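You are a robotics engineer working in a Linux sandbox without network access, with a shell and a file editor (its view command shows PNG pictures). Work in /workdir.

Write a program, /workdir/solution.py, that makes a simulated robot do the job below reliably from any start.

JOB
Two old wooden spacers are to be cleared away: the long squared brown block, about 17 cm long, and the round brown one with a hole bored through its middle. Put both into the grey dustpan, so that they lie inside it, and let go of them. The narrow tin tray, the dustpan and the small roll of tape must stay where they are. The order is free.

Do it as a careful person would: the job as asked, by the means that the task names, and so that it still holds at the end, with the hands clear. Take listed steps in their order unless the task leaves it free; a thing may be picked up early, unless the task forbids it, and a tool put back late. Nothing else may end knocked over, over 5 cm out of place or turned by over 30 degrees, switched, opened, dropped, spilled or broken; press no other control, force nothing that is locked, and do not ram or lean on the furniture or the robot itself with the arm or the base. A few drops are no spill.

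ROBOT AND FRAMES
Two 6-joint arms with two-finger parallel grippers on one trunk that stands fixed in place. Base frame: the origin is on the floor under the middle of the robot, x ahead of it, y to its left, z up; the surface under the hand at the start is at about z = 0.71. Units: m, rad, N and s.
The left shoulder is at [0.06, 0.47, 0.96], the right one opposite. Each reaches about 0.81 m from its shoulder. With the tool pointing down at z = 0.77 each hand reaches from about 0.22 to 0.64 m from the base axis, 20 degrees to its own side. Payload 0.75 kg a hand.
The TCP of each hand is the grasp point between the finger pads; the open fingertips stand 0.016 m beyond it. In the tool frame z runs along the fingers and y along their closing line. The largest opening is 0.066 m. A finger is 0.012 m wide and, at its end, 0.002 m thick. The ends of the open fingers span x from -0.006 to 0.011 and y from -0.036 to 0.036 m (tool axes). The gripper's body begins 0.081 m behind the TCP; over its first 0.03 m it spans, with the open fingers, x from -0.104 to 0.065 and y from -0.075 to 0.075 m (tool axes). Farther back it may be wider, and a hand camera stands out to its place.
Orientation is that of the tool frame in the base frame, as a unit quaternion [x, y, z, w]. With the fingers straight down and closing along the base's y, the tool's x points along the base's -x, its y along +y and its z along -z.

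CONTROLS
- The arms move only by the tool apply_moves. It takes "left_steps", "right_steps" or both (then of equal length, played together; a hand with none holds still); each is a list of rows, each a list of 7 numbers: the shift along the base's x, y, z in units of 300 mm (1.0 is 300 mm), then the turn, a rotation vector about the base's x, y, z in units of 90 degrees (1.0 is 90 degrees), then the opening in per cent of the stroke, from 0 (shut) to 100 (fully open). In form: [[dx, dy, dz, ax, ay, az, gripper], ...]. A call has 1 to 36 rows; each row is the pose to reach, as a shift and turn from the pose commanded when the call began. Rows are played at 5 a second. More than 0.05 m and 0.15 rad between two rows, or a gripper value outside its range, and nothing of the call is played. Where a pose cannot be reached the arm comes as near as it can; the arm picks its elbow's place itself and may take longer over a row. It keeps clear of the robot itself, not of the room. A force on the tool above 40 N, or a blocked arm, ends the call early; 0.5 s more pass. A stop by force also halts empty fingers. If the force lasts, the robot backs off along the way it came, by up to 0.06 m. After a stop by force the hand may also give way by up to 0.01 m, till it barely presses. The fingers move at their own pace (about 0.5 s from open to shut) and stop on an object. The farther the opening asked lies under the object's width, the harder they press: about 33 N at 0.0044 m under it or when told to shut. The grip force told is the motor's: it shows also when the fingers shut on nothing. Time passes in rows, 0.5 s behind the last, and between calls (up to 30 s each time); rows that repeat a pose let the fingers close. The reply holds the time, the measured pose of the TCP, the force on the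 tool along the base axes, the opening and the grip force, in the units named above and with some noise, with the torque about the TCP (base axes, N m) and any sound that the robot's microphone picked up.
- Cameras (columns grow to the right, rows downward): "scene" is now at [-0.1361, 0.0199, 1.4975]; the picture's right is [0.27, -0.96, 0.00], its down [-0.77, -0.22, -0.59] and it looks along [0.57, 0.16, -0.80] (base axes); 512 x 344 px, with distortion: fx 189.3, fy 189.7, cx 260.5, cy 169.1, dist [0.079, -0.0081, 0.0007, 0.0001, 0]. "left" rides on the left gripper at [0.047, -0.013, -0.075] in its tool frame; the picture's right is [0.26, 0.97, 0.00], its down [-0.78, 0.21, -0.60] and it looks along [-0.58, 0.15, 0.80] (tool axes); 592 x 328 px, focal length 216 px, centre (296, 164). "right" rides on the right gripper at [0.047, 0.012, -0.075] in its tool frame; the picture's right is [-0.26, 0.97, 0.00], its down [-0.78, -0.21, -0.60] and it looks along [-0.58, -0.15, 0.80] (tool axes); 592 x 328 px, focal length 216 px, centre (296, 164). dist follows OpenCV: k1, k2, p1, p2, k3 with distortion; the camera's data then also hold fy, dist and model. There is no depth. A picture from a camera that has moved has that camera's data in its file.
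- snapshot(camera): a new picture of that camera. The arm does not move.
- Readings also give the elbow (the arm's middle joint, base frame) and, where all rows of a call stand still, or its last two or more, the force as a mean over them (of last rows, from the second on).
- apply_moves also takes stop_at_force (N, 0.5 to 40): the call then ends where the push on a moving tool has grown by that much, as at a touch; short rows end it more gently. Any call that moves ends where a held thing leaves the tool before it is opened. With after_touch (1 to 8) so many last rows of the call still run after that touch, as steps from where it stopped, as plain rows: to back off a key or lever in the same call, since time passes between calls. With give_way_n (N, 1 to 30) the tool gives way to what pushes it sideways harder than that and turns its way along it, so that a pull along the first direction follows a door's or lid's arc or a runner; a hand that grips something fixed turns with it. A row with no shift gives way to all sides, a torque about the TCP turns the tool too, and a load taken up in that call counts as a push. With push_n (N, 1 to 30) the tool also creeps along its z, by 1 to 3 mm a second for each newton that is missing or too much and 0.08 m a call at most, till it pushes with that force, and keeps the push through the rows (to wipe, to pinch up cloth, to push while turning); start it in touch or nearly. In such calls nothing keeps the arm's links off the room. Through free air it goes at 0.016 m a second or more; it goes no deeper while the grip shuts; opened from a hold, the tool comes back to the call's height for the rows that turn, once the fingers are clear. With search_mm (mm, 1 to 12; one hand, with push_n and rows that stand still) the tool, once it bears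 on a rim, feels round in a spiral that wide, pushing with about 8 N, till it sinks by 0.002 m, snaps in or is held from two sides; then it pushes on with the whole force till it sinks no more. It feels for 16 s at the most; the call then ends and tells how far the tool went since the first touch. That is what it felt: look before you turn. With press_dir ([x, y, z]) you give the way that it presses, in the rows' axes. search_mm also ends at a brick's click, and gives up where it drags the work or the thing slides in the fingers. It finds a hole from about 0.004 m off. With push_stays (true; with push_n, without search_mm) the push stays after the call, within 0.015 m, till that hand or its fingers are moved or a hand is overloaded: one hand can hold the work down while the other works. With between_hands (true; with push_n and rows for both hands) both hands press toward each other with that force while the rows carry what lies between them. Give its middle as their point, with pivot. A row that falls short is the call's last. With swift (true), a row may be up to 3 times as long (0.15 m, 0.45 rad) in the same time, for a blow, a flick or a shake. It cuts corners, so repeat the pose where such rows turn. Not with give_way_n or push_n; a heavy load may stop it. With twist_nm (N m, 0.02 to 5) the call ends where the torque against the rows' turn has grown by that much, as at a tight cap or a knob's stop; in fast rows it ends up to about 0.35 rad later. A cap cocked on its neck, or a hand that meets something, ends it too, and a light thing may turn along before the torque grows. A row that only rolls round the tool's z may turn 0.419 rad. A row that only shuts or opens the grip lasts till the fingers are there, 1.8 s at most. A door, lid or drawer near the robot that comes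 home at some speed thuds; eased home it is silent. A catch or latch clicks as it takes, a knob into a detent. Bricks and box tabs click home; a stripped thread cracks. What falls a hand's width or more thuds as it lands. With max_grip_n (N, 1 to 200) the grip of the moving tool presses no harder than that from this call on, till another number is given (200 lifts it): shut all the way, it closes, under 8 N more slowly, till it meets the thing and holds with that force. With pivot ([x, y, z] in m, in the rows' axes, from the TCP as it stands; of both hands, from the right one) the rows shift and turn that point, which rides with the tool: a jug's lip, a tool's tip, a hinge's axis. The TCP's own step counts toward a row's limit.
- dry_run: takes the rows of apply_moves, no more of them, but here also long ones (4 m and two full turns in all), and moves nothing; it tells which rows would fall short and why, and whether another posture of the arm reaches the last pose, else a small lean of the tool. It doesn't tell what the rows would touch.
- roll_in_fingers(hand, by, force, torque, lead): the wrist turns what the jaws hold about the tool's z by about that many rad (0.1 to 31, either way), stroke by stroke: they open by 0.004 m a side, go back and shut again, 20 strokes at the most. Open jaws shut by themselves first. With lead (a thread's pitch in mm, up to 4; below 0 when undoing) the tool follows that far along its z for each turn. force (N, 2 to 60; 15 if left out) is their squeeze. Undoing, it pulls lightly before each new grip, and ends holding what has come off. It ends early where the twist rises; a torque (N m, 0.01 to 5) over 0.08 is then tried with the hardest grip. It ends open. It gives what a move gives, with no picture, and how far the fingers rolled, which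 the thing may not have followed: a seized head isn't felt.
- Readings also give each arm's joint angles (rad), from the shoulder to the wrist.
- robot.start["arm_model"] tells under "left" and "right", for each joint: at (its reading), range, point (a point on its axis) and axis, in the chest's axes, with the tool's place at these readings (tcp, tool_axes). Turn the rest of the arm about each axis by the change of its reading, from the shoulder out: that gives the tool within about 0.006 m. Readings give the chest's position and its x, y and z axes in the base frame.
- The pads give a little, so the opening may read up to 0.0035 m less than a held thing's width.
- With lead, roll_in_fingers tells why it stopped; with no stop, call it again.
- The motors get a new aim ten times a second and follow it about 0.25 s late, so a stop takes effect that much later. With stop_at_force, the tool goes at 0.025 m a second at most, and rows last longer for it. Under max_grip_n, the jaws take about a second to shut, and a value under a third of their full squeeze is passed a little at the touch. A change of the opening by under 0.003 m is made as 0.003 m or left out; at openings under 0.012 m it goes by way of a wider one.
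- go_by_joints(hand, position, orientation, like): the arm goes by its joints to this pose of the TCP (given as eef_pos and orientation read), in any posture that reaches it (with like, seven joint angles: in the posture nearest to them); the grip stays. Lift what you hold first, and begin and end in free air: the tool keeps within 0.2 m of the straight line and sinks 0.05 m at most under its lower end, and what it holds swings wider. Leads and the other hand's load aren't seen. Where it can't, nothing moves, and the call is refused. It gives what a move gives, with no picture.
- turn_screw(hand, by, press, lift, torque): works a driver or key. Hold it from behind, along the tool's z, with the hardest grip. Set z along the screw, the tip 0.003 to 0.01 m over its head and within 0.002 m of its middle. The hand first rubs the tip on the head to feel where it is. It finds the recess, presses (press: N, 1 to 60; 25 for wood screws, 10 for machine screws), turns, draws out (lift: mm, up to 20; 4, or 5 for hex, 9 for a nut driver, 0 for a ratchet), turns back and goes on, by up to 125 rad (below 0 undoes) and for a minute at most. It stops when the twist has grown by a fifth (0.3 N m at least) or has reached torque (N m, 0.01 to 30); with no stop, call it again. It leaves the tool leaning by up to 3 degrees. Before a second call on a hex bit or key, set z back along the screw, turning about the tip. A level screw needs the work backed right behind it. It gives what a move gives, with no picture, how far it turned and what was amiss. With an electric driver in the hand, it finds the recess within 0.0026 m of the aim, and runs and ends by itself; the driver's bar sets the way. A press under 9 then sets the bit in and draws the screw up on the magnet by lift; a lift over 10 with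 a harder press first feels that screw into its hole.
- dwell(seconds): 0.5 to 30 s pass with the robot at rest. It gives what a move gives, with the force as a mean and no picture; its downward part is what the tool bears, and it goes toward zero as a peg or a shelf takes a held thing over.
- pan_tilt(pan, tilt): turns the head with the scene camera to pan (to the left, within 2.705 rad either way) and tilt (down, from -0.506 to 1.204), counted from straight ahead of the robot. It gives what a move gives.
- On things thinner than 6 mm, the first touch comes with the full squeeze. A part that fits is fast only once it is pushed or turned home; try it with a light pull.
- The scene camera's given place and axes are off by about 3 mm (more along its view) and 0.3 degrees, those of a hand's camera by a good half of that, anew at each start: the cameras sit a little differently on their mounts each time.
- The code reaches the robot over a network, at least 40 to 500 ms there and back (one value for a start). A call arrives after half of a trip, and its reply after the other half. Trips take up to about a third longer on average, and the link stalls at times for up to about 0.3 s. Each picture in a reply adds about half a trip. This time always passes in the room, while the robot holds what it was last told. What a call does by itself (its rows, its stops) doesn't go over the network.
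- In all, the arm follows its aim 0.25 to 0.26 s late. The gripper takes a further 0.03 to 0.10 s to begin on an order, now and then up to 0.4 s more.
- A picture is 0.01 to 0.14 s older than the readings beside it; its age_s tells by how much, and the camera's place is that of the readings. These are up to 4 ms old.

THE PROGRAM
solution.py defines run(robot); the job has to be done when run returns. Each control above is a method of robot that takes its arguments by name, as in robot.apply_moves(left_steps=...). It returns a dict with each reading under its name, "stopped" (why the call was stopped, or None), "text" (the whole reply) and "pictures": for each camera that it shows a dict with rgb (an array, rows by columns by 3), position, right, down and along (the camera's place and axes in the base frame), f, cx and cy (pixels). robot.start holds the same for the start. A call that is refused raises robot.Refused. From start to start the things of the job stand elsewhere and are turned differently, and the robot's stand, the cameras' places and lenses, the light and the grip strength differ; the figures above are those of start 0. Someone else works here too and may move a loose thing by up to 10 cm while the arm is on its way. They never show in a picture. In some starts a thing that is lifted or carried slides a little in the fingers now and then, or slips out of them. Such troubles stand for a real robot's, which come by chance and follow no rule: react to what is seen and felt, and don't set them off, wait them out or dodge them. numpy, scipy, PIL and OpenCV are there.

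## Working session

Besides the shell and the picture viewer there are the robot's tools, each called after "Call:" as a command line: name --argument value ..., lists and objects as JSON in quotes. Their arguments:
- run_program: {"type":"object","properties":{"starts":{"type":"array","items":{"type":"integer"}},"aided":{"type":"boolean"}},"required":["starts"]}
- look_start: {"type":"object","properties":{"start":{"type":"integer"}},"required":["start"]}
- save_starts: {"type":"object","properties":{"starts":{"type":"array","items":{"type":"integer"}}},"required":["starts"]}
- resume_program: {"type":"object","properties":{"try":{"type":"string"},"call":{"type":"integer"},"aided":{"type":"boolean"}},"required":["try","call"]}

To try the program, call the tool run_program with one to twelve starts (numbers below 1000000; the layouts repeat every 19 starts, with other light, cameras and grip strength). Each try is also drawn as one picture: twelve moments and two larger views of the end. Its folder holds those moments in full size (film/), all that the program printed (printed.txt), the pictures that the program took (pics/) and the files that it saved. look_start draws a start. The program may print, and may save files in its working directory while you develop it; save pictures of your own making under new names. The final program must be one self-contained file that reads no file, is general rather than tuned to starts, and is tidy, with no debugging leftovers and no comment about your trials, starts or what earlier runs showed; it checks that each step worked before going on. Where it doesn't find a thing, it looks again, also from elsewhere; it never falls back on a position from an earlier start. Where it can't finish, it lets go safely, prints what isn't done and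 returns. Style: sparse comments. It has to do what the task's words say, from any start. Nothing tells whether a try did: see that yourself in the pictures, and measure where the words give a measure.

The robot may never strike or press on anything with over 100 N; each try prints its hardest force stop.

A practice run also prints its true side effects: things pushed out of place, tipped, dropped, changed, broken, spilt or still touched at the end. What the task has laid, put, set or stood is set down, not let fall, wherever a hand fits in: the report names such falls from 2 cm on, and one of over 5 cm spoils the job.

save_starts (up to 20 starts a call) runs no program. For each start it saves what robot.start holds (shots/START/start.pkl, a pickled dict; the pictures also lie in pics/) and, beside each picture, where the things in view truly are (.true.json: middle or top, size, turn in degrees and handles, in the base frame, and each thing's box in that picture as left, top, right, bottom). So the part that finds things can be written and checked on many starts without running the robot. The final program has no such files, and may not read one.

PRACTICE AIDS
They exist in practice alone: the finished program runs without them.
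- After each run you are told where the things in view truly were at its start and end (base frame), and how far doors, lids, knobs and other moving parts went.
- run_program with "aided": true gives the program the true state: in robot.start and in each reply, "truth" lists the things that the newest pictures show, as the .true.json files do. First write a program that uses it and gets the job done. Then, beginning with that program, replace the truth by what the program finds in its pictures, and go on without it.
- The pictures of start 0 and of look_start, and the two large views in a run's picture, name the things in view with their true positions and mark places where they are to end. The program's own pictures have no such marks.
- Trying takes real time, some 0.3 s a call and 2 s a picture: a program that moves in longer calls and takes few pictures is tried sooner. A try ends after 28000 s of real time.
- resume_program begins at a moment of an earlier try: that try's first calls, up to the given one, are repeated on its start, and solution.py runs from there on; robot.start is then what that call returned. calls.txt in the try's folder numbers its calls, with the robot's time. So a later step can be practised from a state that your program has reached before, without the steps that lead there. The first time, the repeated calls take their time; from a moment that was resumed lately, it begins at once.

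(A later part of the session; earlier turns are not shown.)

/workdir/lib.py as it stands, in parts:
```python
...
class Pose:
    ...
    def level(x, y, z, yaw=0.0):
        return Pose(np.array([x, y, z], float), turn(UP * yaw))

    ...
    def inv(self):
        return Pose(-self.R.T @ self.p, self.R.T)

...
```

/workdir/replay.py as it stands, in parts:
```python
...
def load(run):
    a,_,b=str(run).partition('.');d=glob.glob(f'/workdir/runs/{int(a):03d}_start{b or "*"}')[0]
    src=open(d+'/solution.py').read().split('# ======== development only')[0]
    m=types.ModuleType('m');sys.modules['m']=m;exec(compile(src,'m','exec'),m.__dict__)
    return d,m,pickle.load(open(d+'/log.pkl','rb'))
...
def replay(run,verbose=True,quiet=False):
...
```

```bash
cd /workdir && python3 replay.py 20.7 -v 2>&1 | sed -n 12,215p | cut -c1-170
```

```text
#8 r rise/nudge at 490,-365,858 cmd 1,0,36 got 3,0,28 F 1,0,-7 M -3.8 op 51.6 r 0.548 | -47,-1,-127 y17 t90 
the block lies on its other side
#9 r park/travel at 259,-518,1020 cmd -240,-155,142 got -232,-152,162 F 11,-1,2 M -2.5 op 51.6 r 0.326 | 184,152,-289 y17 t90 
   #11 scene block 448,-368,729 -1 q0.99 w0.050
   #11 scene wheel 339,311,742 0 q1.00 w0.043
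   #11 scene pan 513,-9 3 q0.78 s1.00
   PLAN block r c=10.2 tilt -20 off [-0.007  0.   ] lean 12 reach 0.461>0.546 bend 1.1>0.6 roll 0.2>-2.3 at [ 0.045 -0.069]
#12 r grasp/travel at 478,-371,863 cmd 227,149,-154 got 220,146,-156 F -18,-4,0 M 1.8 op 60.6 r 0.503 | -35,5,-132 y17 t90 
#13 r grasp/nudge at 475,-368,833 cmd -6,3,-36 got -4,3,-30 F 3,0,5 M 2.3 op 60.6 r 0.497 | -32,2,-102 y17 t90 
   #14 sight block q 0.58 seen 0.70 -11,7,0 rot 0,0,-2 rel -37,7,-96
   #14 sight block q 1.00 seen 0.75 -3,11,-4 rot 1,0,-1 rel -29,11,-108
   #14 sight block q 0.91 seen 0.62 -4,15,-3 rot 0,1,-4 rel -30,15,-83
   #14 sight tray q 0.92 seen 0.50 9,-1,0 rot 0,0,1 rel 9,-1,0
#15 r grasp/nudge at 459,-361,795 cmd -17,9,-38 got -16,7,-38 F 3,-1,5 M 2.5 op 60.6 r 0.479 | -16,-5,-64 y17 t90 
#16 r grasp/nudge at 451,-358,775 cmd -8,2,-20 got -8,3,-20 F 4,0,5 M 2.2 op 60.6 r 0.471 | -8,-8,-44 y17 t90 
   #17 sight block q 1.00 seen 0.77 0,-3,1 rot 0,0,0 rel -7,-3,-49
#18 r settle/nudge at 446,-359,771 cmd 4,-3,12 got -5,-1,-4 F 16,4,-8 M -3.6 op 60.6 r 0.466 | -4,-7,-40 y17 t90 
#19 r settle/nudge at 447,-363,770 cmd 2,-3,-1 got 1,-4,-1 F 16,4,-8 M -3.9 op 60.6 r 0.465 | -4,-3,-39 y17 t90 
#20 r advance/nudge at 447,-363,765 cmd -8,0,-20 got -1,1,-5 F 3,-1,5 M 2.3 op 60.6 r 0.462 | -4,-3,-34 y17 t90 
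#21 r advance/nudge at 441,-363,753 cmd -5,1,-12 got -6,0,-12 F 3,-1,6 M 2.7 op 60.6 r 0.457 | 2,-3,-22 y-87 t90 
#22 r advance/nudge at 442,-364,749 cmd -4,1,-13 got 2,-1,-4 F 3,-4,19 M 8.9 op 59.3 r 0.457 | 1,-2,-18 y-91 t90 
#23 r grasp/set_jaws at 440,-363,743 cmd 0,0,0 got -3,1,-6 F -6,-3,11 M 4.9 op 49.7 r 0.456 | 3,-2,-12 y-91 t90 
#24 r rise/nudge at 434,-361,829 cmd 5,1,109 got -6,2,86 F 2,-1,-11 M -4.9 op 49.7 r 0.456 | 3,-3,-12 y-136 t89 
   #25 sight block q 1.00 seen 0.49 0,1,-1 rot 0,0,0 rel -10,1,13
#27 r hover/travel at 596,-75,861 cmd 156,286,25 got 162,285,32 F -17,-15,-1 M 1.3 op 49.7 r 0.584 | 0,1,-14 y19 t88 
   #28 sight block q 1.00 seen 0.51 0,0,0 rot 0,0,0 rel -10,0,14
#29 r place/nudge at 589,-76,821 cmd -4,2,-11 got -7,-1,-40 F 25,21,-7 M -5.3 op 49.7 r 0.569 | 0,1,-14 y18 t88 
   #30 scene pan 512,-8 3 q0.90 s0.68
   #30 aim same
#31 r advance/nudge at 587,-77,809 cmd -2,-2,-27 got -2,-1,-12 F 16,13,-5 M -3.2 op 49.7 r 0.564 | 0,2,-14 y21 t87 
#32 r advance/nudge at 586,-76,801 cmd 0,-1,-23 got -1,0,-7 F -19,-16,3 M 1.9 op 49.7 r 0.565 | 1,1,-14 y20 t87 
#33 r advance/nudge at 565,-78,785 cmd -19,3,11 got -22,-1,-16 F 20,16,-10 M -5.7 op 49.7 r 0.546 | 0,3,-14 y22 t87 
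#34 r place/lower at 570,-73,787 cmd 0,0,0 got 5,5,1 F 2,1,4 M 2.4 op 49.7 r 0.545 | 1,3,-14 y26 t86 
#35 r place/lower at 568,-74,756 cmd 0,0,0 got -2,-1,-31 F -13,-13,7 M 3.2 op 49.8 r 0.545 | 1,3,-13 y41 t85 
#36 r place/lower at 569,-73,747 cmd 0,0,0 got 0,0,-9 F -15,-13,10 M 4.7 op 49.6 r 0.546 | 0,3,-12 y80 t85 
#37 r place/lower at 570,-72,747 cmd 0,0,0 got 1,1,0 F -5,-5,8 M 4.3 op 49.6 r 0.546 | 0,3,-12 y80 t85 
#38 r let_go/set_jaws at 569,-73,744 cmd 0,0,0 got -1,-1,-4 F -8,-8,7 M 3.2 op 60.6 r 0.546 | 1,7,-11 y4 t90 
#39 r rise/nudge at 540,-84,792 cmd -26,-6,74 got -29,-11,49 F 15,14,-8 M -4.0 op 60.6 r 0.514 | 29,18,-59 y4 t90 
#40 r rise/nudge at 541,-81,855 cmd 0,0,68 got 2,3,63 F 1,0,-8 M -4.4 op 60.6 r 0.522 | 28,18,-122 y4 t90 
#42 r park/travel at 254,-514,1029 cmd -291,-439,145 got -287,-433,174 F 4,1,-5 M -2.0 op 60.6 r 0.343 | 315,466,-296 y4 t90 
   #44 scene block 585,-47,729 5 q0.87 w0.050
   #44 scene wheel 339,311,742 0 q1.00 w0.043
   #44 scene pan 512,-9 3 q0.80 s0.84
   PLAN wheel l c=18.9 tilt 24 off [0.005 0.04 ] lean 8 reach 0.357>0.542 bend 0.7>0.5 roll 2.2>-0.1 at [0.03  0.042]
#45 l grasp/travel at 389,346,882 cmd 142,-177,-124 got 138,-174,-123 F -13,3,1 M 1.7 op 66.0 r 0.376 | -55,-33,-142 y35 t0 
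#46 l grasp/nudge at 390,326,848 cmd -2,-18,-37 got 1,-20,-34 F 0,0,7 M 2.4 op 66.0 r 0.371 | -56,-13,-108 y35 t0 
   #47 sight wheel q 0.99 seen 0.61 -2,-6,1 rot -1,0,0 rel -53,-21,-104
#48 l grasp/nudge at 381,309,816 cmd -8,-15,-30 got -9,-17,-31 F 2,1,6 M 1.9 op 66.0 r 0.361 | -47,4,-76 y35 t0 
#49 l grasp/nudge at 380,303,798 cmd -2,-6,-18 got -2,-6,-18 F 2,1,6 M 2.2 op 66.0 r 0.360 | -46,10,-58 y35 t0 
   #50 sight wheel q 0.90 seen 0.50 -2,3,0 rot 0,0,0 rel -44,7,-56
#51 l settle/nudge at 378,304,798 cmd -2,2,0 got -2,1,-1 F 5,-2,4 M 1.3 op 66.0 r 0.359 | -44,9,-57 y35 t0 
#52 l advance/nudge at 374,303,785 cmd -2,-4,-12 got -4,-1,-13 F -5,3,6 M 2.1 op 66.0 r 0.359 | -40,10,-45 y35 t0 
#53 l advance/nudge at 376,296,776 cmd 0,-7,-10 got 2,-7,-9 F 0,1,5 M 1.8 op 66.0 r 0.358 | -42,18,-36 y35 t0 
#54 l advance/nudge at 372,292,763 cmd -4,-5,-13 got -4,-3,-13 F -2,2,6 M 2.2 op 66.0 r 0.358 | -37,21,-23 y35 t0 
#55 l grasp/set_jaws at 371,292,763 cmd 0,0,0 got 0,-1,0 F 0,2,6 M 2.3 op 46.3 r 0.358 | -35,20,-23 y35 t0 
#56 l rise/nudge at 366,292,844 cmd 3,-1,99 got -5,0,82 F 0,0,-16 M -5.5 op 44.6 r 0.360 | -39,15,-28 y41 t15 
   #57 sight wheel q 1.00 seen 0.26 -5,1,6 rot -2,-15,0 rel 8,-39,23
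#58 l rise/nudge at 367,292,866 cmd 0,0,22 got 1,0,22 F 0,0,-15 M -5.4 op 44.6 r 0.366 | -39,15,-28 y41 t15 
#59 l hover/travel at 562,74,867 cmd 191,-220,-3 got 195,-217,0 F -6,5,-1 M 0.2 op 44.6 r 0.566 | -17,-35,-29 y125 t15 
   #60 sight wheel q 0.89 seen 0.23 -1,-1,0 rot 1,-1,0 rel 6,-40,23
#61 l place/nudge at 555,70,842 cmd -5,-1,-17 got -8,-4,-25 F 9,-8,-1 M -1.6 op 44.6 r 0.556 | -19,-36,-28 y125 t15 
   #62 scene pan 510,-11 3 q0.82 s0.52
   #62 aim -5,0,0
#63 l settle/nudge at 559,74,842 cmd 5,5,-5 got 4,4,1 F -21,15,-2 M 0.6 op 44.6 r 0.556 | -19,-36,-28 y125 t15 
#64 l advance/nudge at 560,75,832 cmd 2,0,-10 got 2,1,-10 F -22,16,-1 M 0.8 op 44.6 r 0.557 | -19,-36,-27 y125 t15 
#65 l advance/nudge at 563,73,824 cmd 1,-1,-10 got 3,-2,-8 F -11,8,1 M 1.2 op 44.6 r 0.558 | -19,-37,-27 y125 t16 
#66 l advance/nudge at 565,74,819 cmd -2,1,-12 got 2,1,-5 F 12,-8,3 M 1.2 op 44.5 r 0.555 | -20,-38,-26 y125 t14 
#67 l advance/nudge at 563,74,818 cmd -4,1,-6 got -2,1,-1 F 11,-7,4 M 2.0 op 44.5 r 0.554 | -20,-36,-27 y124 t13 
#68 l advance/nudge at 560,76,816 cmd -2,0,-5 got -2,1,-1 F -17,13,6 M 4.1 op 44.4 r 0.554 | -20,-36,-26 y124 t12 
#69 l advance/nudge at 562,74,813 cmd 0,-2,-10 got 2,-2,-3 F -11,12,10 M 5.9 op 44.7 r 0.555 | -21,-35,-25 y123 t11 
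#70 l rise/nudge at 555,77,838 cmd 3,-2,80 got -7,2,24 F 9,-7,-13 M -8.1 op 44.3 r 0.558 | -21,-35,-28 y123 t11 
#71 l rise/nudge at 562,72,861 cmd 7,-2,26 got 7,-5,24 F 1,-1,-13 M -7.5 op 44.2 r 0.562 | -20,-36,-27 y124 t14 
   #72 sight wheel q 0.96 seen 0.21 1,0,-1 rot 2,2,0 rel 7,-40,22
#73 l hover/travel at 562,73,858 cmd -5,1,3 got 0,1,-3 F 1,-1,-1 M -0.8 op 44.2 r 0.558 | -19,-37,-27 y124 t15 stopped in row 3 (left hand): the force on the tool passed 
#74 l hover/travel at 555,80,822 cmd -5,0,6 got -7,7,-36 F -19,15,0 M 0.6 op 44.3 r 0.533 | -19,-38,-27 y123 t17 stopped in row 4 (left hand): the force on the tool passe
#75 l rise/nudge at 553,81,840 cmd 2,-1,54 got -2,1,19 F -1,0,-14 M -7.3 op 44.3 r 0.538 | -19,-37,-27 y124 t16 
#76 l rise/nudge at 557,79,864 cmd 2,-1,21 got 4,-2,23 F 9,-6,-13 M -7.6 op 44.3 r 0.539 | -19,-38,-27 y124 t18 
#77 l hover/travel at 559,72,867 cmd 0,-7,1 got 2,-7,3 F 20,-16,-9 M -6.8 op 44.3 r 0.530 | -17,-39,-26 y123 t23 
   #78 sight wheel q 0.85 seen 0.25 1,0,-2 rot 2,1,0 rel 8,-40,20
#79 l place/nudge at 554,74,845 cmd -6,3,-52 got -5,2,-22 F -19,17,-2 M 0.4 op 44.3 r 0.537 | -16,-37,-28 y124 t18 
   #80 scene pan 510,-11 3 q0.80 s0.51
   #80 aim -2,-2,0
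#81 l settle/nudge at 558,71,845 cmd 6,-1,0 got 4,-3,-1 F -20,17,-2 M 0.3 op 44.3 r 0.545 | -16,-37,-28 y124 t18 
#82 l settle/nudge at 560,72,846 cmd 2,2,4 got 2,1,1 F -10,8,-2 M -0.3 op 44.3 r 0.545 | -16,-38,-29 y125 t18 
#83 l settle/nudge at 562,72,845 cmd 1,1,6 got 2,0,-1 F 8,-8,-2 M -2.0 op 44.3 r 0.544 | -16,-38,-28 y125 t19 
#84 l advance/nudge at 560,74,838 cmd -3,2,-21 got -2,3,-7 F -2,0,0 M 0.3 op 44.3 r 0.543 | -17,-38,-28 y125 t18 
#85 l advance/nudge at 560,75,824 cmd 0,-1,-14 got 0,0,-14 F 1,0,4 M 1.9 op 44.3 r 0.542 | -17,-38,-28 y125 t18 
#86 l advance/nudge at 563,72,821 cmd 0,-1,-13 got 3,-3,-3 F -14,13,9 M 5.8 op 44.6 r 0.545 | -18,-36,-28 y125 t15 
#87 l rise/nudge at 560,75,844 cmd 3,-2,73 got -2,3,24 F 3,-2,-14 M -8.1 op 44.6 r 0.544 | -17,-36,-28 y124 t15 
#88 l rise/nudge at 563,73,865 cmd 2,-3,21 got 3,-2,21 F 7,-5,-12 M -7.1 op 44.6 r 0.545 | -16,-37,-27 y125 t17 
   #89 sight wheel q 0.65 seen 0.19 0,0,0 rot 0,2,0 rel 8,-41,20
#90 l hover/travel at 559,70,869 cmd -6,-1,-1 got -4,-3,4 F 11,-9,-12 M -7.3 op 44.6 r 0.529 | -16,-38,-27 y123 t21 
   #91 sight wheel q 0.65 seen 0.21 0,0,0 rot 0,0,0 rel 9,-40,21
#92 l place/nudge at 553,73,844 cmd -6,5,-55 got -6,2,-25 F -20,16,-2 M 0.1 op 44.5 r 0.539 | -18,-37,-28 y123 t15 
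   #93 scene pan 510,-12 3 q0.74 s0.50
   #93 aim -3,0,0
#94 l settle/nudge at 558,72,843 cmd 7,0,-1 got 6,-1,-1 F -21,17,-2 M 0.3 op 44.5 r 0.544 | -17,-37,-28 y124 t16 
#95 l advance/nudge at 559,73,832 cmd 2,1,-12 got 1,2,-10 F -17,11,0 M 1.0 op 44.5 r 0.545 | -18,-36,-28 y124 t15 
#96 l advance/nudge at 561,72,821 cmd 1,-1,-11 got 2,-1,-11 F -11,9,1 M 1.2 op 44.5 r 0.544 | -17,-36,-28 y124 t15 
#97 l advance/nudge at 564,70,821 cmd -1,0,-11 got 3,-3,0 F 2,-2,6 M 3.4 op 44.6 r 0.544 | -17,-38,-27 y124 t16 
#98 l advance/nudge at 565,70,821 cmd -4,3,-11 got 1,0,-1 F 8,-6,12 M 6.2 op 44.6 r 0.544 | -18,-37,-28 y124 t16 
the wheel met something on its way down
#99 l rise/nudge at 559,73,832 cmd 3,-3,63 got -6,3,11 F 19,-16,-12 M -7.4 op 44.6 r 0.543 | -18,-37,-28 y124 t15 
#100 l rise/nudge at 562,71,850 cmd 6,-3,23 got 2,-2,18 F 8,-6,-12 M -7.3 op 44.6 r 0.542 | -18,-37,-28 y124 t17 
   #101 sight wheel q 0.50 seen 0.20 -1,1,1 rot 1,-8,0 rel 11,-39,18
#102 l hover/travel at 382,288,886 cmd -187,222,1 got -180,216,37 F 14,-6,-10 M -5.3 op 44.5 r 0.393 | -40,17,-25 y41 t15 
   #103 sight wheel q 1.00 seen 0.24 -3,0,5 rot 0,-11,0 rel 10,-40,22
#104 l place/nudge at 370,296,833 cmd -12,7,-67 got -12,9,-53 F 1,0,1 M 0.1 op 44.1 r 0.358 | -36,20,-27 y41 t4 
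#105 l settle/nudge at 372,295,830 cmd 4,-2,-1 got 2,-1,-3 F -12,6,-3 M -0.2 op 44.0 r 0.361 | -37,19,-26 y43 t4 
#106 l settle/nudge at 374,294,830 cmd 2,-1,-1 got 2,-2,-1 F -13,5,-2 M 0.0 op 44.0 r 0.364 | -36,20,-27 y43 t4 
#107 l advance/nudge at 377,291,822 cmd 0,0,-11 got 3,-2,-8 F 1,-2,2 M 0.6 op 44.0 r 0.363 | -36,19,-28 y42 t5 
#108 l advance/nudge at 374,293,811 cmd -3,2,-11 got -3,2,-11 F 2,-2,3 M 0.9 op 44.0 r 0.359 | -36,19,-27 y42 t4 
#109 l advance/nudge at 374,293,800 cmd 1,0,-12 got 1,0,-12 F 1,0,2 M 0.5 op 44.0 r 0.358 | -36,19,-28 y43 t4 
#110 l advance/nudge at 374,293,782 cmd 0,0,-16 got 0,0,-17 F 3,-2,3 M 0.9 op 44.0 r 0.357 | -36,19,-27 y42 t5 
#111 l place/lower at 374,293,771 cmd 0,0,0 got -1,0,-12 F 0,0,6 M 2.3 op 44.0 r 0.356 | -37,18,-27 y42 t4 
#112 l place/lower at 374,293,770 cmd 0,0,0 got 0,0,0 F -2,0,9 M 3.1 op 44.0 r 0.356 | -37,18,-26 y42 t3 
#113 l let_go/set_jaws at 374,293,770 cmd 0,0,0 got 0,0,0 F 0,-1,6 M 2.1 op 66.0 r 0.356 | -36,20,-30 y43 t0 
#114 l rise/nudge at 375,306,816 cmd 8,10,61 got 1,13,46 F -2,-1,-10 M -3.5 op 66.0 r 0.357 | -37,7,-76 y43 t0 
#115 l rise/nudge at 377,306,860 cmd 0,0,44 got 1,0,44 F -2,-1,-10 M -3.3 op 66.0 r 0.367 | -39,7,-120 y43 t0 
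#116 l park/travel at 256,515,1007 cmd -127,214,140 got -121,209,147 F 3,0,-9 M -2.5 op 66.0 r 0.321 | 82,-202,-267 y43 t0 
   #118 scene block 587,90,729 3 q0.96 w0.050
   #118 scene wheel 342,311,742 0 q1.00 w0.043
   #118 scene pan 512,-13 3 q0.84 s0.72
   PLAN block l c=14.4 tilt 30 off [-0.014  0.   ] lean 12 reach 0.562>0.537 bend 0.8>0.6 roll -1.1>-1.3 at [0.045 0.069]
#119 l grasp/travel at 500,90,857 cmd 244,-431,-150 got 244,-425,-150 F -13,16,2 M 2.2 op 61.0 r 0.522 | 70,1,-124 y4 t90 
#120 l grasp/nudge at 518,83,823 cmd 20,-5,-35 got 18,-8,-34 F -15,16,3 M 2.5 op 61.0 r 0.532 | 52,8,-90 y4 t90 
   #121 sight block q 0.67 seen 0.74 -10,-1,13 rot 0,0,5 rel 51,6,-70
   #121 sight block q 0.97 seen 0.71 -4,1,-7 rot -1,1,5 rel 56,8,-97
   #121 sight tray q 0.13 seen 0.39 17,-11,0 rot 0,0,0 rel 17,-11,0
#122 l grasp/nudge at 533,85,792 cmd 15,3,-32 got 15,2,-32 F -18,17,3 M 1.9 op 61.0 r 0.547 | 37,6,-59 y4 t90 
#123 l grasp/nudge at 542,90,772 cmd 11,2,-19 got 9,5,-20 F -15,15,6 M 2.9 op 61.0 r 0.551 | 28,1,-39 y4 t90 
   #124 sight block q 0.99 seen 0.74 2,2,1 rot -1,-1,0 rel 36,4,-43
#125 l settle/nudge at 546,88,772 cmd 5,-3,12 got 4,-2,1 F 12,-12,-3 M -1.2 op 61.0 r 0.551 | 24,3,-39 y4 t90 
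#126 l advance/nudge at 550,91,767 cmd 4,5,-17 got 4,3,-6 F -17,16,5 M 2.2 op 61.0 r 0.552 | 20,0,-34 y4 t90 
#127 l advance/nudge at 553,93,757 cmd 4,0,-9 got 3,2,-9 F -17,16,6 M 2.8 op 61.0 r 0.554 | 17,-2,-24 y4 t90 
#128 l advance/nudge at 559,90,749 cmd 5,-1,-8 got 6,-2,-8 F -18,18,5 M 2.0 op 61.0 r 0.560 | 11,1,-16 y4 t90 
#129 l advance/nudge at 563,93,740 cmd 4,2,-9 got 4,2,-9 F -19,17,7 M 2.9 op 61.0 r 0.563 | 7,-2,-7 y4 t90 
#130 l grasp/set_jaws at 564,92,740 cmd 0,0,0 got 1,0,0 F -13,12,5 M 1.9 op 53.0 r 0.564 | 7,-3,-7 y4 t90 
#131 l let_go/set_jaws at 565,93,740 cmd 0,0,0 got 0,0,0 F -8,7,4 M 1.5 op 61.0 r 0.564 | 6,-3,-7 y4 t90 
#132 l rise/nudge at 539,89,784 cmd -25,-8,67 got -25,-4,44 F 18,-18,-10 M -5.3 op 61.0 r 0.547 | 32,1,-51 y4 t90 
#133 l rise/nudge at 540,88,857 cmd 0,0,76 got 0,-1,72 F -1,3,-8 M -4.4 op 61.0 r 0.555 | 31,2,-124 y4 t90 
the fingers did not get round the block
#134 l park/travel at 252,514,1028 cmd -290,432,143 got -288,426,171 F 4,-1,-8 M -2.5 op 61.0 r 0.332 | 86,-201,-288 y43 t0 
   #136 scene block 588,89,729 3 q0.98 w0.050
   #136 scene wheel 342,311,742 0 q1.00 w0.043
   #136 scene pan 513,-14 3 q0.83 s0.71
   PLAN block l c=14.6 tilt 30 off [-0.014  0.   ] lean 12 reach 0.563>0.538 bend 0.8>0.6 roll -1.1>-1.3 at [0.045 0.069]
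#137 l grasp/travel at 501,87,858 cmd 249,-430,-170 got 249,-427,-170 F -12,16,2 M 2.2 op 61.0 r 0.524 | 70,3,-125 y4 t90 
#138 l grasp/nudge at 518,84,823 cmd 19,-3,-35 got 16,-4,-35 F -5,5,4 M 2.4 op 61.0 r 0.532 | 53,6,-90 y4 t90 
   #139 sight block q 0.62 seen 0.73 0,2,13 rot 0,0,5 rel 62,6,-69
   #139 sight block q 0.97 seen 0.71 -4,2,-7 rot -1,1,5 rel 58,6,-97
   #139 sight tray q 0.14 seen 0.37 19,-13,0 rot 0,0,-1 rel 19,-13,0
#140 l grasp/nudge at 534,84,791 cmd 16,1,-31 got 16,0,-32 F -17,18,4 M 2.5 op 61.0 r 0.549 | 37,6,-58 y4 t90 
#141 l grasp/nudge at 544,88,770 cmd 11,3,-18 got 10,5,-21 F -16,16,5 M 2.5 op 61.0 r 0.554 | 27,2,-37 y4 t90 
   #142 sight block q 0.99 seen 0.74 2,1,2 rot -1,-1,0 rel 36,4,-41
#143 l settle/nudge at 548,86,772 cmd 7,-3,18 got 5,-2,2 F 14,-16,-6 M -3.2 op 61.0 r 0.555 | 22,4,-38 y4 t90 
#144 l settle/nudge at 548,89,766 cmd -1,2,0 got -1,3,-5 F 16,-17,-9 M -4.6 op 61.0 r 0.552 | 23,1,-33 y4 t90 
#145 l settle/nudge at 548,90,767 cmd 0,1,-7 got 1,1,1 F -10,8,-2 M -1.2 op 61.0 r 0.552 | 22,0,-34 y4 t90 
#146 l advance/nudge at 556,88,769 cmd 5,1,-15 got 8,-2,2 F -18,18,4 M 2.0 op 61.0 r 0.557 | 15,2,-36 y4 t90 
#147 l advance/nudge at 556,91,758 cmd 0,2,-11 got 0,3,-10 F -8,6,5 M 2.6 op 61.0 r 0.556 | 15,-1,-25 y4 t90 
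#148 l advance/nudge at 560,90,748 cmd 5,0,-9 got 4,0,-10 F -20,18,7 M 2.8 op 61.0 r 0.561 | 11,-1,-15 y4 t90 
#149 l advance/nudge at 566,91,741 cmd 5,1,-7 got 6,1,-7 F -19,17,6 M 2.5 op 61.0 r 0.565 | 5,-1,-8 y4 t90 
#150 l grasp/set_jaws at 567,91,741 cmd 0,0,0 got 1,0,0 F -12,10,5 M 2.2 op 53.0 r 0.566 | 5,-2,-8 y4 t90 
#151 l let_go/set_jaws at 567,92,741 cmd 0,0,0 got 0,0,0 F 0,0,4 M 2.1 op 61.0 r 0.566 | 5,-3,-8 y4 t90 
#152 l rise/nudge at 542,89,785 cmd -25,-8,70 got -25,-3,44 F 20,-17,-9 M -4.7 op 61.0 r 0.549 | 30,0,-52 y4 t90 
#153 l rise/nudge at 540,88,857 cmd 0,0,75 got -2,-1,71 F -1,1,-8 M -4.5 op 61.0 r 0.555 | 32,1,-124 y4 t90 
the fingers did not get round the block
#154 l park/travel at 254,515,1030 cmd -290,432,143 got -286,427,173 F 2,-1,-8 M -2.2 op 61.0 r 0.335 | 84,-202,-290 y43 t0 
   #156 scene block 588,88,729 2 q0.97 w0.050
   #156 scene wheel 342,311,742 0 q1.00 w0.043
   #156 scene pan 513,-14 3 q0.82 s0.71
   PLAN block l c=14.7 tilt 30 off [-0.014  0.   ] lean 12 reach 0.564>0.539 bend 0.8>0.6 roll -1.1>-1.3 at [0.045 0.069]
#157 l grasp/travel at 501,88,856 cmd 248,-431,-172 got 247,-427,-174 F -12,17,1 M 2.1 op 61.0 r 0.522 | 71,2,-123 y4 t90 
#158 l grasp/nudge at 521,84,822 cmd 21,-3,-33 got 20,-4,-34 F -14,14,4 M 2.9 op 61.0 r 0.534 | 51,5,-89 y4 t90 
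   #159 sight block q 0.65 seen 0.74 -10,0,14 rot 0,0,6 rel 50,4,-68
   #159 sight block q 0.97 seen 0.71 -5,1,-6 rot -1,1,6 rel 55,5,-96
   #159 sight tray q 0.22 seen 0.38 18,-12,0 rot 0,0,0 rel 18,-12,0
#160 l grasp/nudge at 535,82,793 cmd 14,0,-30 got 14,-2,-29 F -17,18,3 M 1.9 op 61.0 r 0.550 | 37,7,-60 y4 t90 
#161 l grasp/nudge at 544,87,772 cmd 11,4,-20 got 9,5,-21 F -16,16,6 M 3.3 op 61.0 r 0.554 | 28,2,-39 y4 t90 
   #162 sight block q 0.99 seen 0.74 2,1,1 rot -1,-1,0 rel 36,5,-44
#163 l settle/nudge at 549,84,775 cmd 6,-3,20 got 5,-3,3 F 14,-17,-4 M -2.0 op 61.0 r 0.555 | 23,5,-42 y4 t90 
#164 l settle/nudge at 546,88,770 cmd -2,2,3 got -3,4,-5 F 20,-21,-8 M -4.1 op 61.0 r 0.552 | 26,1,-37 y4 t90 
#165 l settle/nudge at 547,89,770 cmd 1,1,-4 got 1,1,0 F 8,-9,-5 M -2.5 op 61.0 r 0.551 | 25,0,-37 y4 t90 
#166 l advance/nudge at 554,87,770 cmd 5,2,-20 got 7,-2,0 F -16,16,5 M 2.6 op 61.0 r 0.556 | 18,2,-37 y4 t90 
#167 l advance/nudge at 556,90,758 cmd 1,1,-12 got 1,2,-12 F -13,11,5 M 2.4 op 61.0 r 0.558 | 16,-1,-25 y4 t90 
#168 l advance/nudge at 560,91,749 cmd 5,0,-9 got 5,1,-9 F -17,15,6 M 2.5 op 61.0 r 0.561 | 12,-2,-16 y4 t90 
#169 l advance/nudge at 565,89,740 cmd 6,-1,-9 got 5,-2,-9 F -18,16,6 M 2.6 op 61.0 r 0.565 | 7,0,-7 y4 t90 
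#170 l grasp/set_jaws at 567,88,740 cmd 0,0,0 got 2,-1,0 F -8,7,6 M 2.8 op 52.9 r 0.566 | 7,-2,-6 y3 t90 
#171 l let_go/set_jaws at 567,88,740 cmd 0,0,0 got 0,0,0 F -10,10,4 M 1.6 op 60.9 r 0.566 | 7,-3,-7 y3 t90 
#172 l rise/nudge at 540,83,786 cmd -26,-7,68 got -27,-5,46 F 18,-18,-8 M -4.5 op 60.9 r 0.550 | 34,2,-53 y3 t90 
#173 l rise/nudge at 539,83,854 cmd 0,0,74 got -1,0,67 F -1,2,-8 M -4.4 op 60.9 r 0.555 | 35,2,-121 y3 t90 
#174 l rise/nudge at 540,82,859 cmd 1,0,6 got 1,-1,6 F 2,-1,-7 M -4.1 op 60.9 r 0.556 | 34,3,-126 y3 t90 
the fingers did not get round the block
#175 l park/travel at 253,514,1031 cmd -290,438,141 got -287,432,171 F 1,0,-9 M -2.0 op 60.9 r 0.335 | 85,-201,-291 y43 t0 
   #177 scene block 590,85,729 2 q0.97 w0.050
   #177 scene wheel 342,311,742 0 q1.00 w0.043
   #177 scene pan 514,-17 2 q0.81 s0.72
   PLAN block l c=15.3 tilt 30 off [-0.014  0.   ] lean 12 reach 0.568>0.541 bend 0.8>0.6 roll -1.1>-1.2 at [0.045 0.069]
#178 l grasp/travel at 505,87,858 cmd 252,-434,-173 got 252,-427,-173 F -12,15,1 M 1.9 op 60.9 r 0.526 | 69,-2,-125 y3 t90 
#179 l grasp/nudge at 522,79,820 cmd 20,-5,-35 got 17,-7,-37 F -14,14,4 M 2.9 op 60.9 r 0.537 | 52,6,-88 y3 t90 
   #180 sight block q 0.60 seen 0.74 -10,0,14 rot 0,0,5 rel 51,5,-67
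   #180 sight block q 0.99 seen 0.71 -6,1,-6 rot -1,1,5 rel 56,6,-94
   #180 sight tray q 0.28 seen 0.30 43,-30,0 rot 0,0,-11 rel 43,-30,0
#181 l grasp/nudge at 536,80,792 cmd 14,2,-29 got 15,1,-28 F -17,17,4 M 2.4 op 60.9 r 0.551 | 38,5,-59 y3 t90 
```

View /workdir/runs/020_start7/film.png

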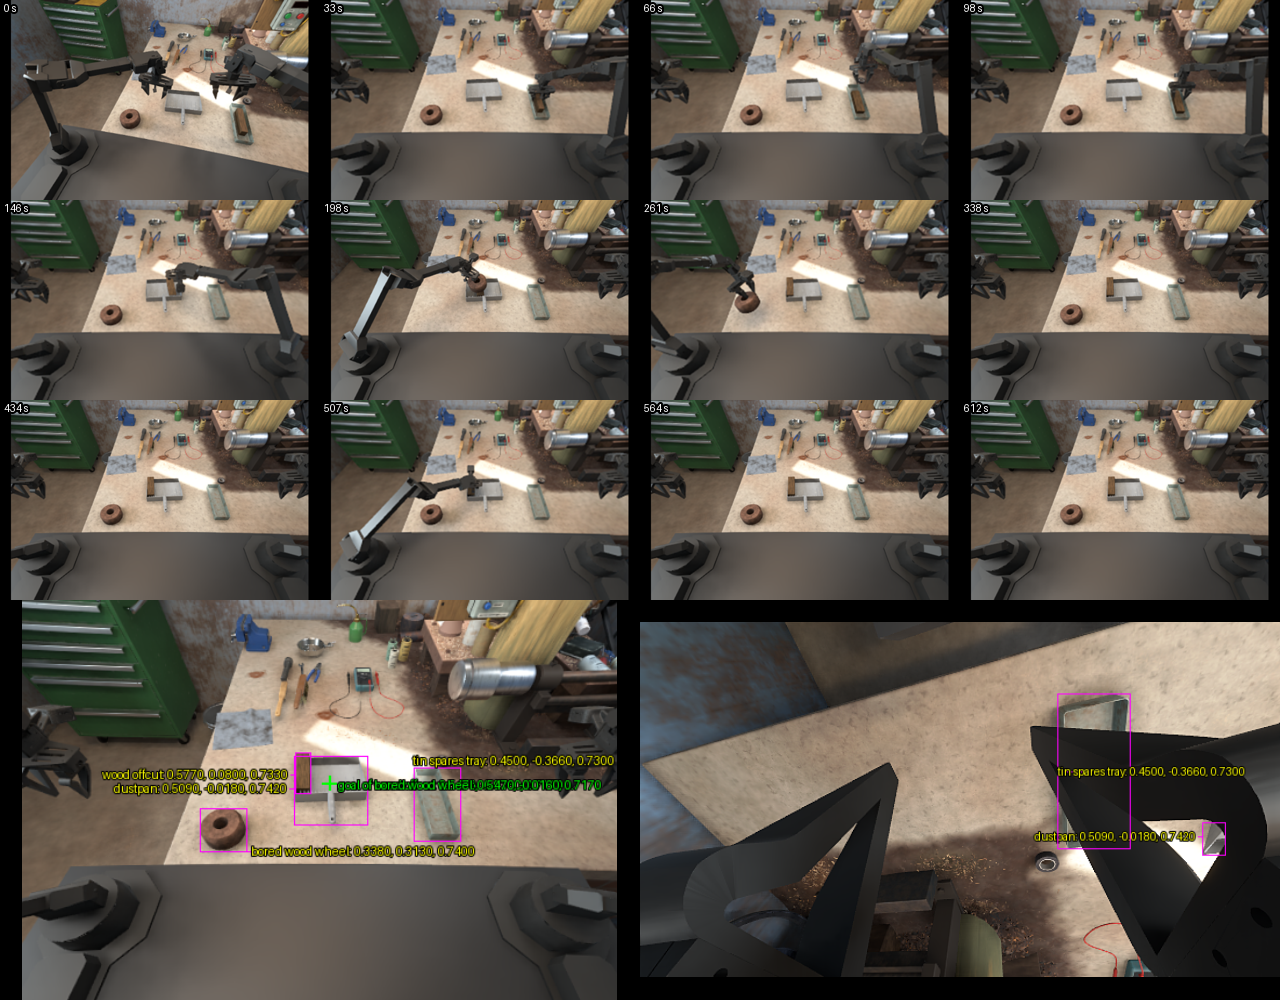

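```bash
cd /workdir && cat > tru.py <<'EOF'
import sys,numpy as np,replay
d,m,(start,log)=replay.load(sys.argv[1]);a,b=int(sys.argv[2]),int(sys.argv[3])
for i,(n,k,r) in enumerate(log,1):
    if a<=i<=b and isinstance(r,dict):
        print(i,n,'t%.1f'%r.get('t',0),[(t['name'][-6:],(np.array(t['centre'])*1000).round().astype(int).tolist(),t['yaw'],t['tilt']) for t in r.get('truth',[]) if 'tape' not in t['name'] and 'tray' not in t['name']], np.round(r['right_eef_pos'],3) if 'right_eef_pos' in r else '')
EOF
python3 tru.py 20.7 36 66; ls runs/020_start7 runs/020_start7/film; sed -n 60,75p runs/020_start7/calls.txt | cut -c1-200
```

```text
36 apply_moves t136.0 [('offcut', [569, -70, 735], 80.0, 85), ('ustpan', [506, -8, 742], 4.0, 0), (' wheel', [334, 313, 740], 35.0, 0)] [ 0.6 -0.1  0.7]
37 apply_moves t138.9 [('offcut', [570, -69, 735], 80.0, 85), ('ustpan', [506, -8, 742], 4.0, 0), (' wheel', [334, 313, 740], 35.0, 0)] [ 0.6 -0.1  0.7]
38 apply_moves t141.1 [('offcut', [570, -66, 733], 4.0, 90), ('ustpan', [506, -8, 742], 4.0, 0), (' wheel', [334, 313, 740], 35.0, 0)] [ 0.6 -0.1  0.7]
39 apply_moves t143.6 [('offcut', [569, -66, 733], 4.0, 90), ('ustpan', [506, -8, 742], 4.0, 0), (' wheel', [334, 313, 740], 35.0, 0)] [ 0.5 -0.1  0.8]
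40 apply_moves t146.2 [('offcut', [569, -63, 733], 4.0, 90), ('ustpan', [506, -8, 742], 4.0, 0), (' wheel', [334, 313, 740], 35.0, 0)] [ 0.5 -0.1  0.9]
41 apply_moves t154.3 [('offcut', [569, -52, 733], 4.0, 90), ('ustpan', [506, -8, 742], 4.0, 0), (' wheel', [334, 313, 740], 35.0, 0)] [ 0.3 -0.5  1. ]
42 apply_moves t157.2 [('offcut', [569, -48, 733], 4.0, 90), ('ustpan', [506, -8, 742], 4.0, 0), (' wheel', [334, 313, 740], 35.0, 0)] [ 0.3 -0.5  1. ]
43 pan_tilt t158.5 [('offcut', [569, -46, 733], 4.0, 90), ('ustpan', [506, -8, 742], 4.0, 0), (' wheel', [334, 313, 740], 35.0, 0)] [ 0.3 -0.5  1. ]
44 snapshot t0.0 [('offcut', [569, -45, 733], 4.0, 90), ('ustpan', [506, -8, 742], 4.0, 0), (' wheel', [334, 313, 740], 35.0, 0)] 
45 apply_moves t168.8 [('offcut', [569, -28, 733], 4.0, 90), ('ustpan', [506, -8, 742], 4.0, 0), (' wheel', [334, 313, 740], 35.0, 0)] [ 0.3 -0.5  1. ]
46 apply_moves t171.1 [('offcut', [569, -24, 733], 4.0, 90), ('ustpan', [506, -8, 742], 4.0, 0), (' wheel', [334, 313, 740], 35.0, 0)] [ 0.3 -0.5  1. ]
47 snapshot t0.0 [('offcut', [569, -24, 733], 4.0, 90), ('ustpan', [506, -8, 742], 4.0, 0), (' wheel', [334, 313, 740], 35.0, 0)] 
48 apply_moves t173.9 [('offcut', [569, -20, 733], 4.0, 90), ('ustpan', [506, -8, 742], 4.0, 0), (' wheel', [334, 313, 740], 35.0, 0)] [ 0.3 -0.5  1. ]
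49 apply_moves t175.5 [('offcut', [569, -17, 733], 4.0, 90), ('ustpan', [506, -8, 742], 4.0, 0), (' wheel', [334, 313, 740], 35.0, 0)] [ 0.3 -0.5  1. ]
50 snapshot t0.0 [('offcut', [569, -17, 733], 4.0, 90), ('ustpan', [506, -8, 742], 4.0, 0), (' wheel', [334, 313, 740], 35.0, 0)] 
51 apply_moves t177.5 [('offcut', [569, -14, 733], 4.0, 90), ('ustpan', [506, -8, 742], 4.0, 0), (' wheel', [334, 313, 740], 35.0, 0)] [ 0.3 -0.5  1. ]
52 apply_moves t179.2 [('offcut', [569, -12, 733], 4.0, 90), ('ustpan', [506, -8, 742], 4.0, 0), (' wheel', [334, 313, 740], 35.0, 0)] [ 0.3 -0.5  1. ]
53 apply_moves t180.8 [('offcut', [569, -9, 733], 4.0, 90), ('ustpan', [506, -8, 742], 4.0, 0), (' wheel', [334, 313, 740], 35.0, 0)] [ 0.3 -0.5  1. ]
54 apply_moves t182.5 [('offcut', [569, -6, 733], 4.0, 90), ('ustpan', [506, -8, 742], 4.0, 0), (' wheel', [334, 313, 740], 35.0, 0)] [ 0.3 -0.5  1. ]
55 apply_moves t184.3 [('offcut', [569, -3, 733], 4.0, 90), ('ustpan', [506, -8, 742], 4.0, 0), (' wheel', [336, 312, 740], 35.0, 0)] [ 0.3 -0.5  1. ]
56 apply_moves t187.4 [('offcut', [569, 2, 733], 4.0, 90), ('ustpan', [506, -8, 742], 4.0, 0), (' wheel', [327, 307, 817], 41.0, 15)] [ 0.3 -0.5  1. ]
57 snapshot t0.0 [('offcut', [569, 3, 733], 4.0, 90), ('ustpan', [506, -8, 742], 4.0, 0), (' wheel', [327, 307, 817], 41.0, 15)] 
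58 apply_moves t189.9 [('offcut', [570, 7, 733], 4.0, 90), ('ustpan', [506, -8, 742], 4.0, 0), (' wheel', [328, 307, 839], 41.0, 15)] [ 0.3 -0.5  1. ]
runs/020_start7:
calls.txt
film
film.png
log.pkl
pics
printed.txt
solution.py

runs/020_start7/film:
00_0s.png
01_33s.png
02_66s.png
03_98s.png
04_146s.png
05_198s.png
06_261s.png
07_338s.png
08_434s.png
09_507s.png
10_564s.png
11_612s.png
60 130.3 s apply_moves
61 133.2 s apply_moves
62 136.0 s apply_moves
63 138.9 s apply_moves
64 141.1 s apply_moves
65 143.6 s apply_moves
66 146.2 s apply_moves
67 154.3 s apply_moves
68 157.2 s apply_moves
69 158.5 s pan_tilt
70 158.8 s snapshot
71 168.8 s apply_moves
72 171.1 s apply_moves
73 171.4 s snapshot
74 173.9 s apply_moves
75 175.5 s apply_movesTraceback (most recent call last):
  File "/workdir/tru.py", line 5, in <module>
    print(i,n,'t%.1f'%r.get('t',0),[(t['name'][-6:],(np.array(t['centre'])*1000).round().astype(int).tolist(),t['yaw'],t['tilt']) for t in r.get('truth',[]) if 'tape' not in t['name'] and 'tray' not in t['name']], np.round(r['right_eef_pos'],3) if 'right_eef_pos' in r else '')
                                                                                                              ~^^^^^^^
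KeyError: 'yaw'
```

```bash
cd /workdir && cat creep.py; cat > creep2.py <<'EOF'
import sys,glob,pickle,numpy as np
from lib import Pose
np.set_printoptions(precision=1,suppress=True,linewidth=200)
for d in sorted(glob.glob('runs/0[012]*_start*')):
    n=int(d[5:8])
    if n<int(sys.argv[1]): continue
    try: start,log=pickle.load(open(d+'/log.pkl','rb'))
    except Exception: continue
    out=[]
    for name in ('offcut','wheel'):
        S=[]
        for nme,k,r in log:
            if not isinstance(r,dict) or 't' not in r or 'truth' not in r: continue
            T={t['name']:t for t in r['truth']}
            b=[t for k_,t in T.items() if name in k_];p=T.get('dustpan')
            if not b or not p or 'yaw' not in p: continue
            b=b[0]
            q=Pose.level(*p['centre'][:2],0.71,np.radians(p['yaw'])).inv()(b['centre'])
            far=min(np.linalg.norm(np.array(r[h+'_eef_pos'])-b['centre']) for h in ('left','right'))>0.1
            if -0.04<q[0]<0.15 and abs(q[1])<0.12 and q[2]<0.04 and far: S.append((r['t'],*(q*1000),b.get('tilt',0)))
        if len(S)>1:
            S=np.array(S);dd=S[-1]-S[0]
            out.append('%s %s dt%.0f d%s'%(name,S[0,1:],dd[0],dd[1:3]))
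    print(d[5:],' | '.join(out))
EOF
python3 creep2.py 11
```

```text
import sys
from replay import *
import lib
for run in sys.argv[1:]:
    d,m,(start,log)=load(run);print('==',run)
    T={};last={};t=0
    for i,(n,k,r) in enumerate(log,1):
        if not isinstance(r,dict) or 'truth' not in r: continue
        T.update(tr(r));t=r.get('t',t)
        if 'dustpan' not in T or 'left_eef_pos' not in r: continue
        P=tpose(T,'pan')
        for nm,key in(('block','offcut'),('wheel','wheel')):
            if key not in tr(r): continue
            l=P.inv()@tpose(T,nm)
            if -0.06<l.p[0]<0.2 and abs(l.p[1])<0.13 and l.p[2]<0.045:
                dist=min(np.linalg.norm(np.array(r[h+'_eef_pos'])-T[key]['centre']) for h in('left','right'))
                if nm not in last or np.linalg.norm(l.p-last[nm])>0.0025:
                    print('  #%d t%.0f'%(i,t),nm,I(l.p*1000),'yaw %d'%np.degrees(lib.wrap(l.yaw,np.pi)),'tilt',T[key]['tilt'],T[key]['foot_top_z'],'hand %d'%(dist*1000),'pan',I(P.p[:2]*1000),T['dustpan']['yaw']);last[nm]=l.p
012_start0 offcut [51.5 73.2 30.   2. ] dt151 d[1.2 0.8] | wheel [ 62.4 -26.2  34.    0. ] dt10 d[0. 0.]
012_start1 offcut [51.8 72.  30.   2. ] dt134 d[1.2 1.9] | wheel [ 54.2 -29.8  34.    0. ] dt8 d[0. 0.]
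012_start14 offcut [46.8 62.4 30.   2. ] dt81 d[ 0.1 -1. ] | wheel [ 31.  -41.9  34.    0. ] dt10 d[0. 0.]
012_start2 offcut [47.8 66.5 30.   2. ] dt76 d[0.9 0.5] | wheel [ 59.1 -42.7  34.    0. ] dt9 d[0. 0.]
012_start7 offcut [ 57.4 -68.2  31.    2. ] dt178 d[-6.5 -6.6] | wheel [46.5 33.8 34.   0. ] dt10 d[0. 0.]
012_start8 offcut [57.8 68.6 31.   2. ] dt76 d[ 1.6 -4.7] | wheel [ 49.6 -30.5  34.    0. ] dt8 d[0. 0.]
013_start10 offcut [49.3 67.2 30.   2. ] dt72 d[-0.1 -1. ] | wheel [ 60.7 -34.5  34.    0. ] dt8 d[0. 0.]
013_start11 offcut [55.1 68.1 30.   2. ] dt120 d[ 0.7 -2.9] | wheel [ 46.1 -39.6  34.    0. ] dt7 d[0. 0.]
013_start12 offcut [48.6 69.7 30.   2. ] dt74 d[-0.4  1.9] | wheel [ 38.2 -36.3  34.    0. ] dt10 d[0. 0.]
013_start13 offcut [ 50.2 -83.2  30.    2. ] dt163 d[0.8 0.6] | wheel [48.8 22.7 34.   0. ] dt7 d[0. 0.]
013_start15 offcut [50.  69.6 30.   2. ] dt136 d[ 1.1 -0.9] | wheel [ 29.6 -23.   34.    0. ] dt8 d[0. 0.]
013_start16 offcut [51.4 65.9 30.   2. ] dt69 d[ 0.7 -3.1] | wheel [ 43.6 -35.6  34.    0. ] dt8 d[0. 0.]
013_start17 offcut [51.1 75.8 30.   2. ] dt97 d[0.6 0.8] | wheel [ 55.6 -28.3  34.    0. ] dt8 d[0. 0.]
013_start3 
013_start4 offcut [ 43.2 -81.2  30.    2. ] dt90 d[0. 0.] | wheel [42.5 22.6 34.   0. ] dt8 d[0. 0.]
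013_start5 offcut [ 50.2 -66.8  30.    2. ] dt66 d[1.2 0.8] | wheel [43.7 36.3 34.   0. ] dt8 d[0. 0.]
013_start6 offcut [56.1 78.3 30.   2. ] dt63 d[ 0.2 -2. ] | wheel [ 58.  -35.1  34.    0. ] dt8 d[0. 0.]
013_start9 offcut [ 53.  -72.8  30.    2. ] dt216 d[-6.1 -3.3] | wheel [49.9 34.2 34.   0. ] dt50 d[5.1 3.3]
014_start18 offcut [ 47.3 -63.4  30.    2. ] dt99 d[-0.3  1. ] | wheel [39.1 41.4 34.   0. ] dt7 d[0. 0.]
014_start22 offcut [48. 72. 30.  2.] dt74 d[0. 2.] | wheel [ 62. -24.  34.   0.] dt7 d[0. 0.]
014_start25 offcut [46.2 77.3 30.   2. ] dt61 d[0. 0.] | wheel [ 50.4 -29.9  34.    0. ] dt6 d[0. 0.]
014_start26 offcut [ 50.6 -64.7  30.    2. ] dt75 d[ 1.  -0.1] | wheel [45.1 27.9 34.   0. ] dt9 d[0. 0.]
014_start28 offcut [ 52.  -69.8  30.    2. ] dt111 d[0.8 0.6] | wheel [50.7 35.8 34.   0. ] dt7 d[0. 0.]
014_start3 offcut [52.2 71.1 30.   2. ] dt134 d[-0. -1.] | wheel [ 52.4 -33.9  34.    0. ] dt8 d[0. 0.]
014_start33 offcut [ 42.6 -79.2  30.    2. ] dt81 d[0. 0.] | wheel [39.9 17.8 34.   0. ] dt7 d[0. 0.]
014_start34 offcut [46.5 76.3 30.   2. ] dt136 d[0. 0.] | wheel [ 41.7 -17.4  34.    0. ] dt7 d[0. 0.]
014_start35 offcut [ 58.4 -80.2  31.    2. ] dt75 d[ 0.4 -4.5] | wheel [48.3 39.6 34.   0. ] dt7 d[0. 0.]
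014_start47 offcut [ 52.4 -72.   30.    2. ] dt69 d[0.2 1.4] | wheel [48.3 34.  34.   0. ] dt6 d[0. 0.]
014_start52 offcut [45.6 64.3 30.   2. ] dt177 d[ 0.1 -1. ] | wheel [ 32.8 -38.8  34.    0. ] dt12 d[0. 0.]
014_start9 offcut [ 49.8 -70.2  30.    2. ] dt231 d[1.6 1.2] | wheel [45.5 34.3 34.   0. ] dt7 d[0. 0.]
015_start100 offcut [ 48.4 -65.4  30.    2. ] dt98 d[1.2 0.8] | wheel [44.7 36.1 34.   0. ] dt6 d[0. 0.]
015_start101 offcut [49.7 81.6 30.   2. ] dt262 d[0. 0.] | wheel [ 50.4 -29.9  34.    0. ] dt7 d[0. 0.]
015_start102 offcut [ 49.7 -63.6  30.    2. ] dt71 d[1.1 0.9] | wheel [46.3 30.8 34.   0. ] dt9 d[0. 0.]
015_start103 offcut [52.4 74.9 30.   2. ] dt72 d[ 0.3 -1. ] | wheel [ 51.1 -21.3  34.    0. ] dt7 d[0. 0.]
015_start104 offcut [ 51.4 -69.   30.    2. ] dt66 d[0.8 0.6] | wheel [49.5 37.4 34.   0. ] dt6 d[0. 0.]
015_start105 offcut [51.3 69.8 30.   2. ] dt67 d[ 0.9 -1.1] | wheel [ 54.6 -29.9  34.    0. ] dt7 d[0. 0.]
015_start106 offcut [49.7 74.  30.   2. ] dt165 d[0.8 1.2] | wheel [ 51.1 -29.   34.    0. ] dt7 d[0. 0.]
015_start107 offcut [48.8 68.7 30.   2. ] dt194 d[-0.2  1. ] | wheel [ 49.5 -36.8  34.    0. ] dt8 d[0. 0.]
015_start108 offcut [ 45.3 -82.   30.    2. ] dt184 d[0.8 0.6] | wheel [46.1 24.4 34.   0. ] dt5 d[0. 0.]
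015_start109 offcut [ 43.6 -79.1  30.    2. ] dt174 d[0. 0.] | wheel [32.9 17.3 34.   0. ] dt7 d[0. 0.]
015_start110 offcut [48.  73.5 30.   2. ] dt175 d[ 1.1 -0.9] | wheel [32.7 -8.7 34.   0. ] dt7 d[0. 0.]
015_start111 offcut [53.5 74.1 30.   2. ] dt68 d[ 1.  -1.7] | wheel [ 50.4 -19.9  34.    0. ] dt6 d[0. 0.]
016_start3 offcut [44.7 74.8 30.   2. ] dt74 d[0. 0.] | wheel [ 63.6 -32.9  34.    0. ] dt7 d[0. 0.]
017_start1 
017_start2 
017_start4 
017_start6 
017_start7 
017_start8 offcut [51.7 77.  30.   2. ] dt67 d[ 0.3 -0.9] | wheel [ 60.3 -21.5  34.    0. ] dt6 d[0. 0.]
018_start1 
018_start2 
018_start4 
018_start6 
018_start7 
019_start1 offcut [50.7 71.1 30.   2. ] dt69 d[ 0.9 -1.1] | wheel [ 44.8 -32.9  34.    0. ] dt7 d[0. 0.]
019_start2 offcut [47.8 54.  23.  90. ] dt73 d[0.9 0.5] | wheel [ 61.8 -43.5  34.    0. ] dt8 d[0. 0.]
019_start4 offcut [ 44.6 -73.1  23.   90. ] dt85 d[0. 0.] | wheel [46.7 32.4 34.   0. ] dt7 d[0. 0.]
019_start6 
019_start7 
020_start0 offcut [48.7 68.6 23.  90. ] dt143 d[ 0.8 -1.2] | wheel [ 58.3 -37.7  34.    0. ] dt8 d[0. 0.]
020_start1 offcut [52.4 67.9 23.  90. ] dt97 d[0.3 3. ] | wheel [ 44.3 -37.8  34.    0. ] dt7 d[0. 0.]
020_start10 offcut [52.1 64.9 23.  90. ] dt71 d[-0.3 -3. ] | wheel [ 54.4 -36.9  34.    0. ] dt7 d[0. 0.]
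020_start11 offcut [52.7 69.6 30.   2. ] dt168 d[ 1.4 -1.7] | wheel [ 50.5 -36.6  34.    0. ] dt6 d[0. 0.]
020_start12 offcut [46.6 69.3 30.   2. ] dt101 d[0. 0.] | wheel [ 43.3 -32.1  34.    0. ] dt8 d[0. 0.]
020_start2 offcut [48.  70.1 30.   2. ] dt132 d[0. 0.] | wheel [ 61.1 -35.9  34.    0. ] dt9 d[0. 0.]
020_start4 offcut [ 44.4 -77.2  30.    1. ] dt62 d[0. 0.] | wheel [49.2 26.5 34.   0. ] dt7 d[0. 0.]
020_start5 offcut [ 50.1 -61.6  23.   90. ] dt82 d[0.3 2. ] | wheel [38.1 43.  34.   0. ] dt6 d[0. 0.]
020_start6 offcut [53.6 74.  23.  90. ] dt8 d[0. 0.] | wheel [ 57.5 -30.2  34.    0. ] dt85 d[0. 0.]
020_start7 offcut [ 59.  -59.3  23.   90. ] dt465 d[ 12.4 154.8]
020_start8 offcut [48.  75.7 30.   2. ] dt68 d[ 1.3 -0.6] | wheel [ 60.9 -23.4  34.    0. ] dt6 d[0. 0.]
020_start9 
```

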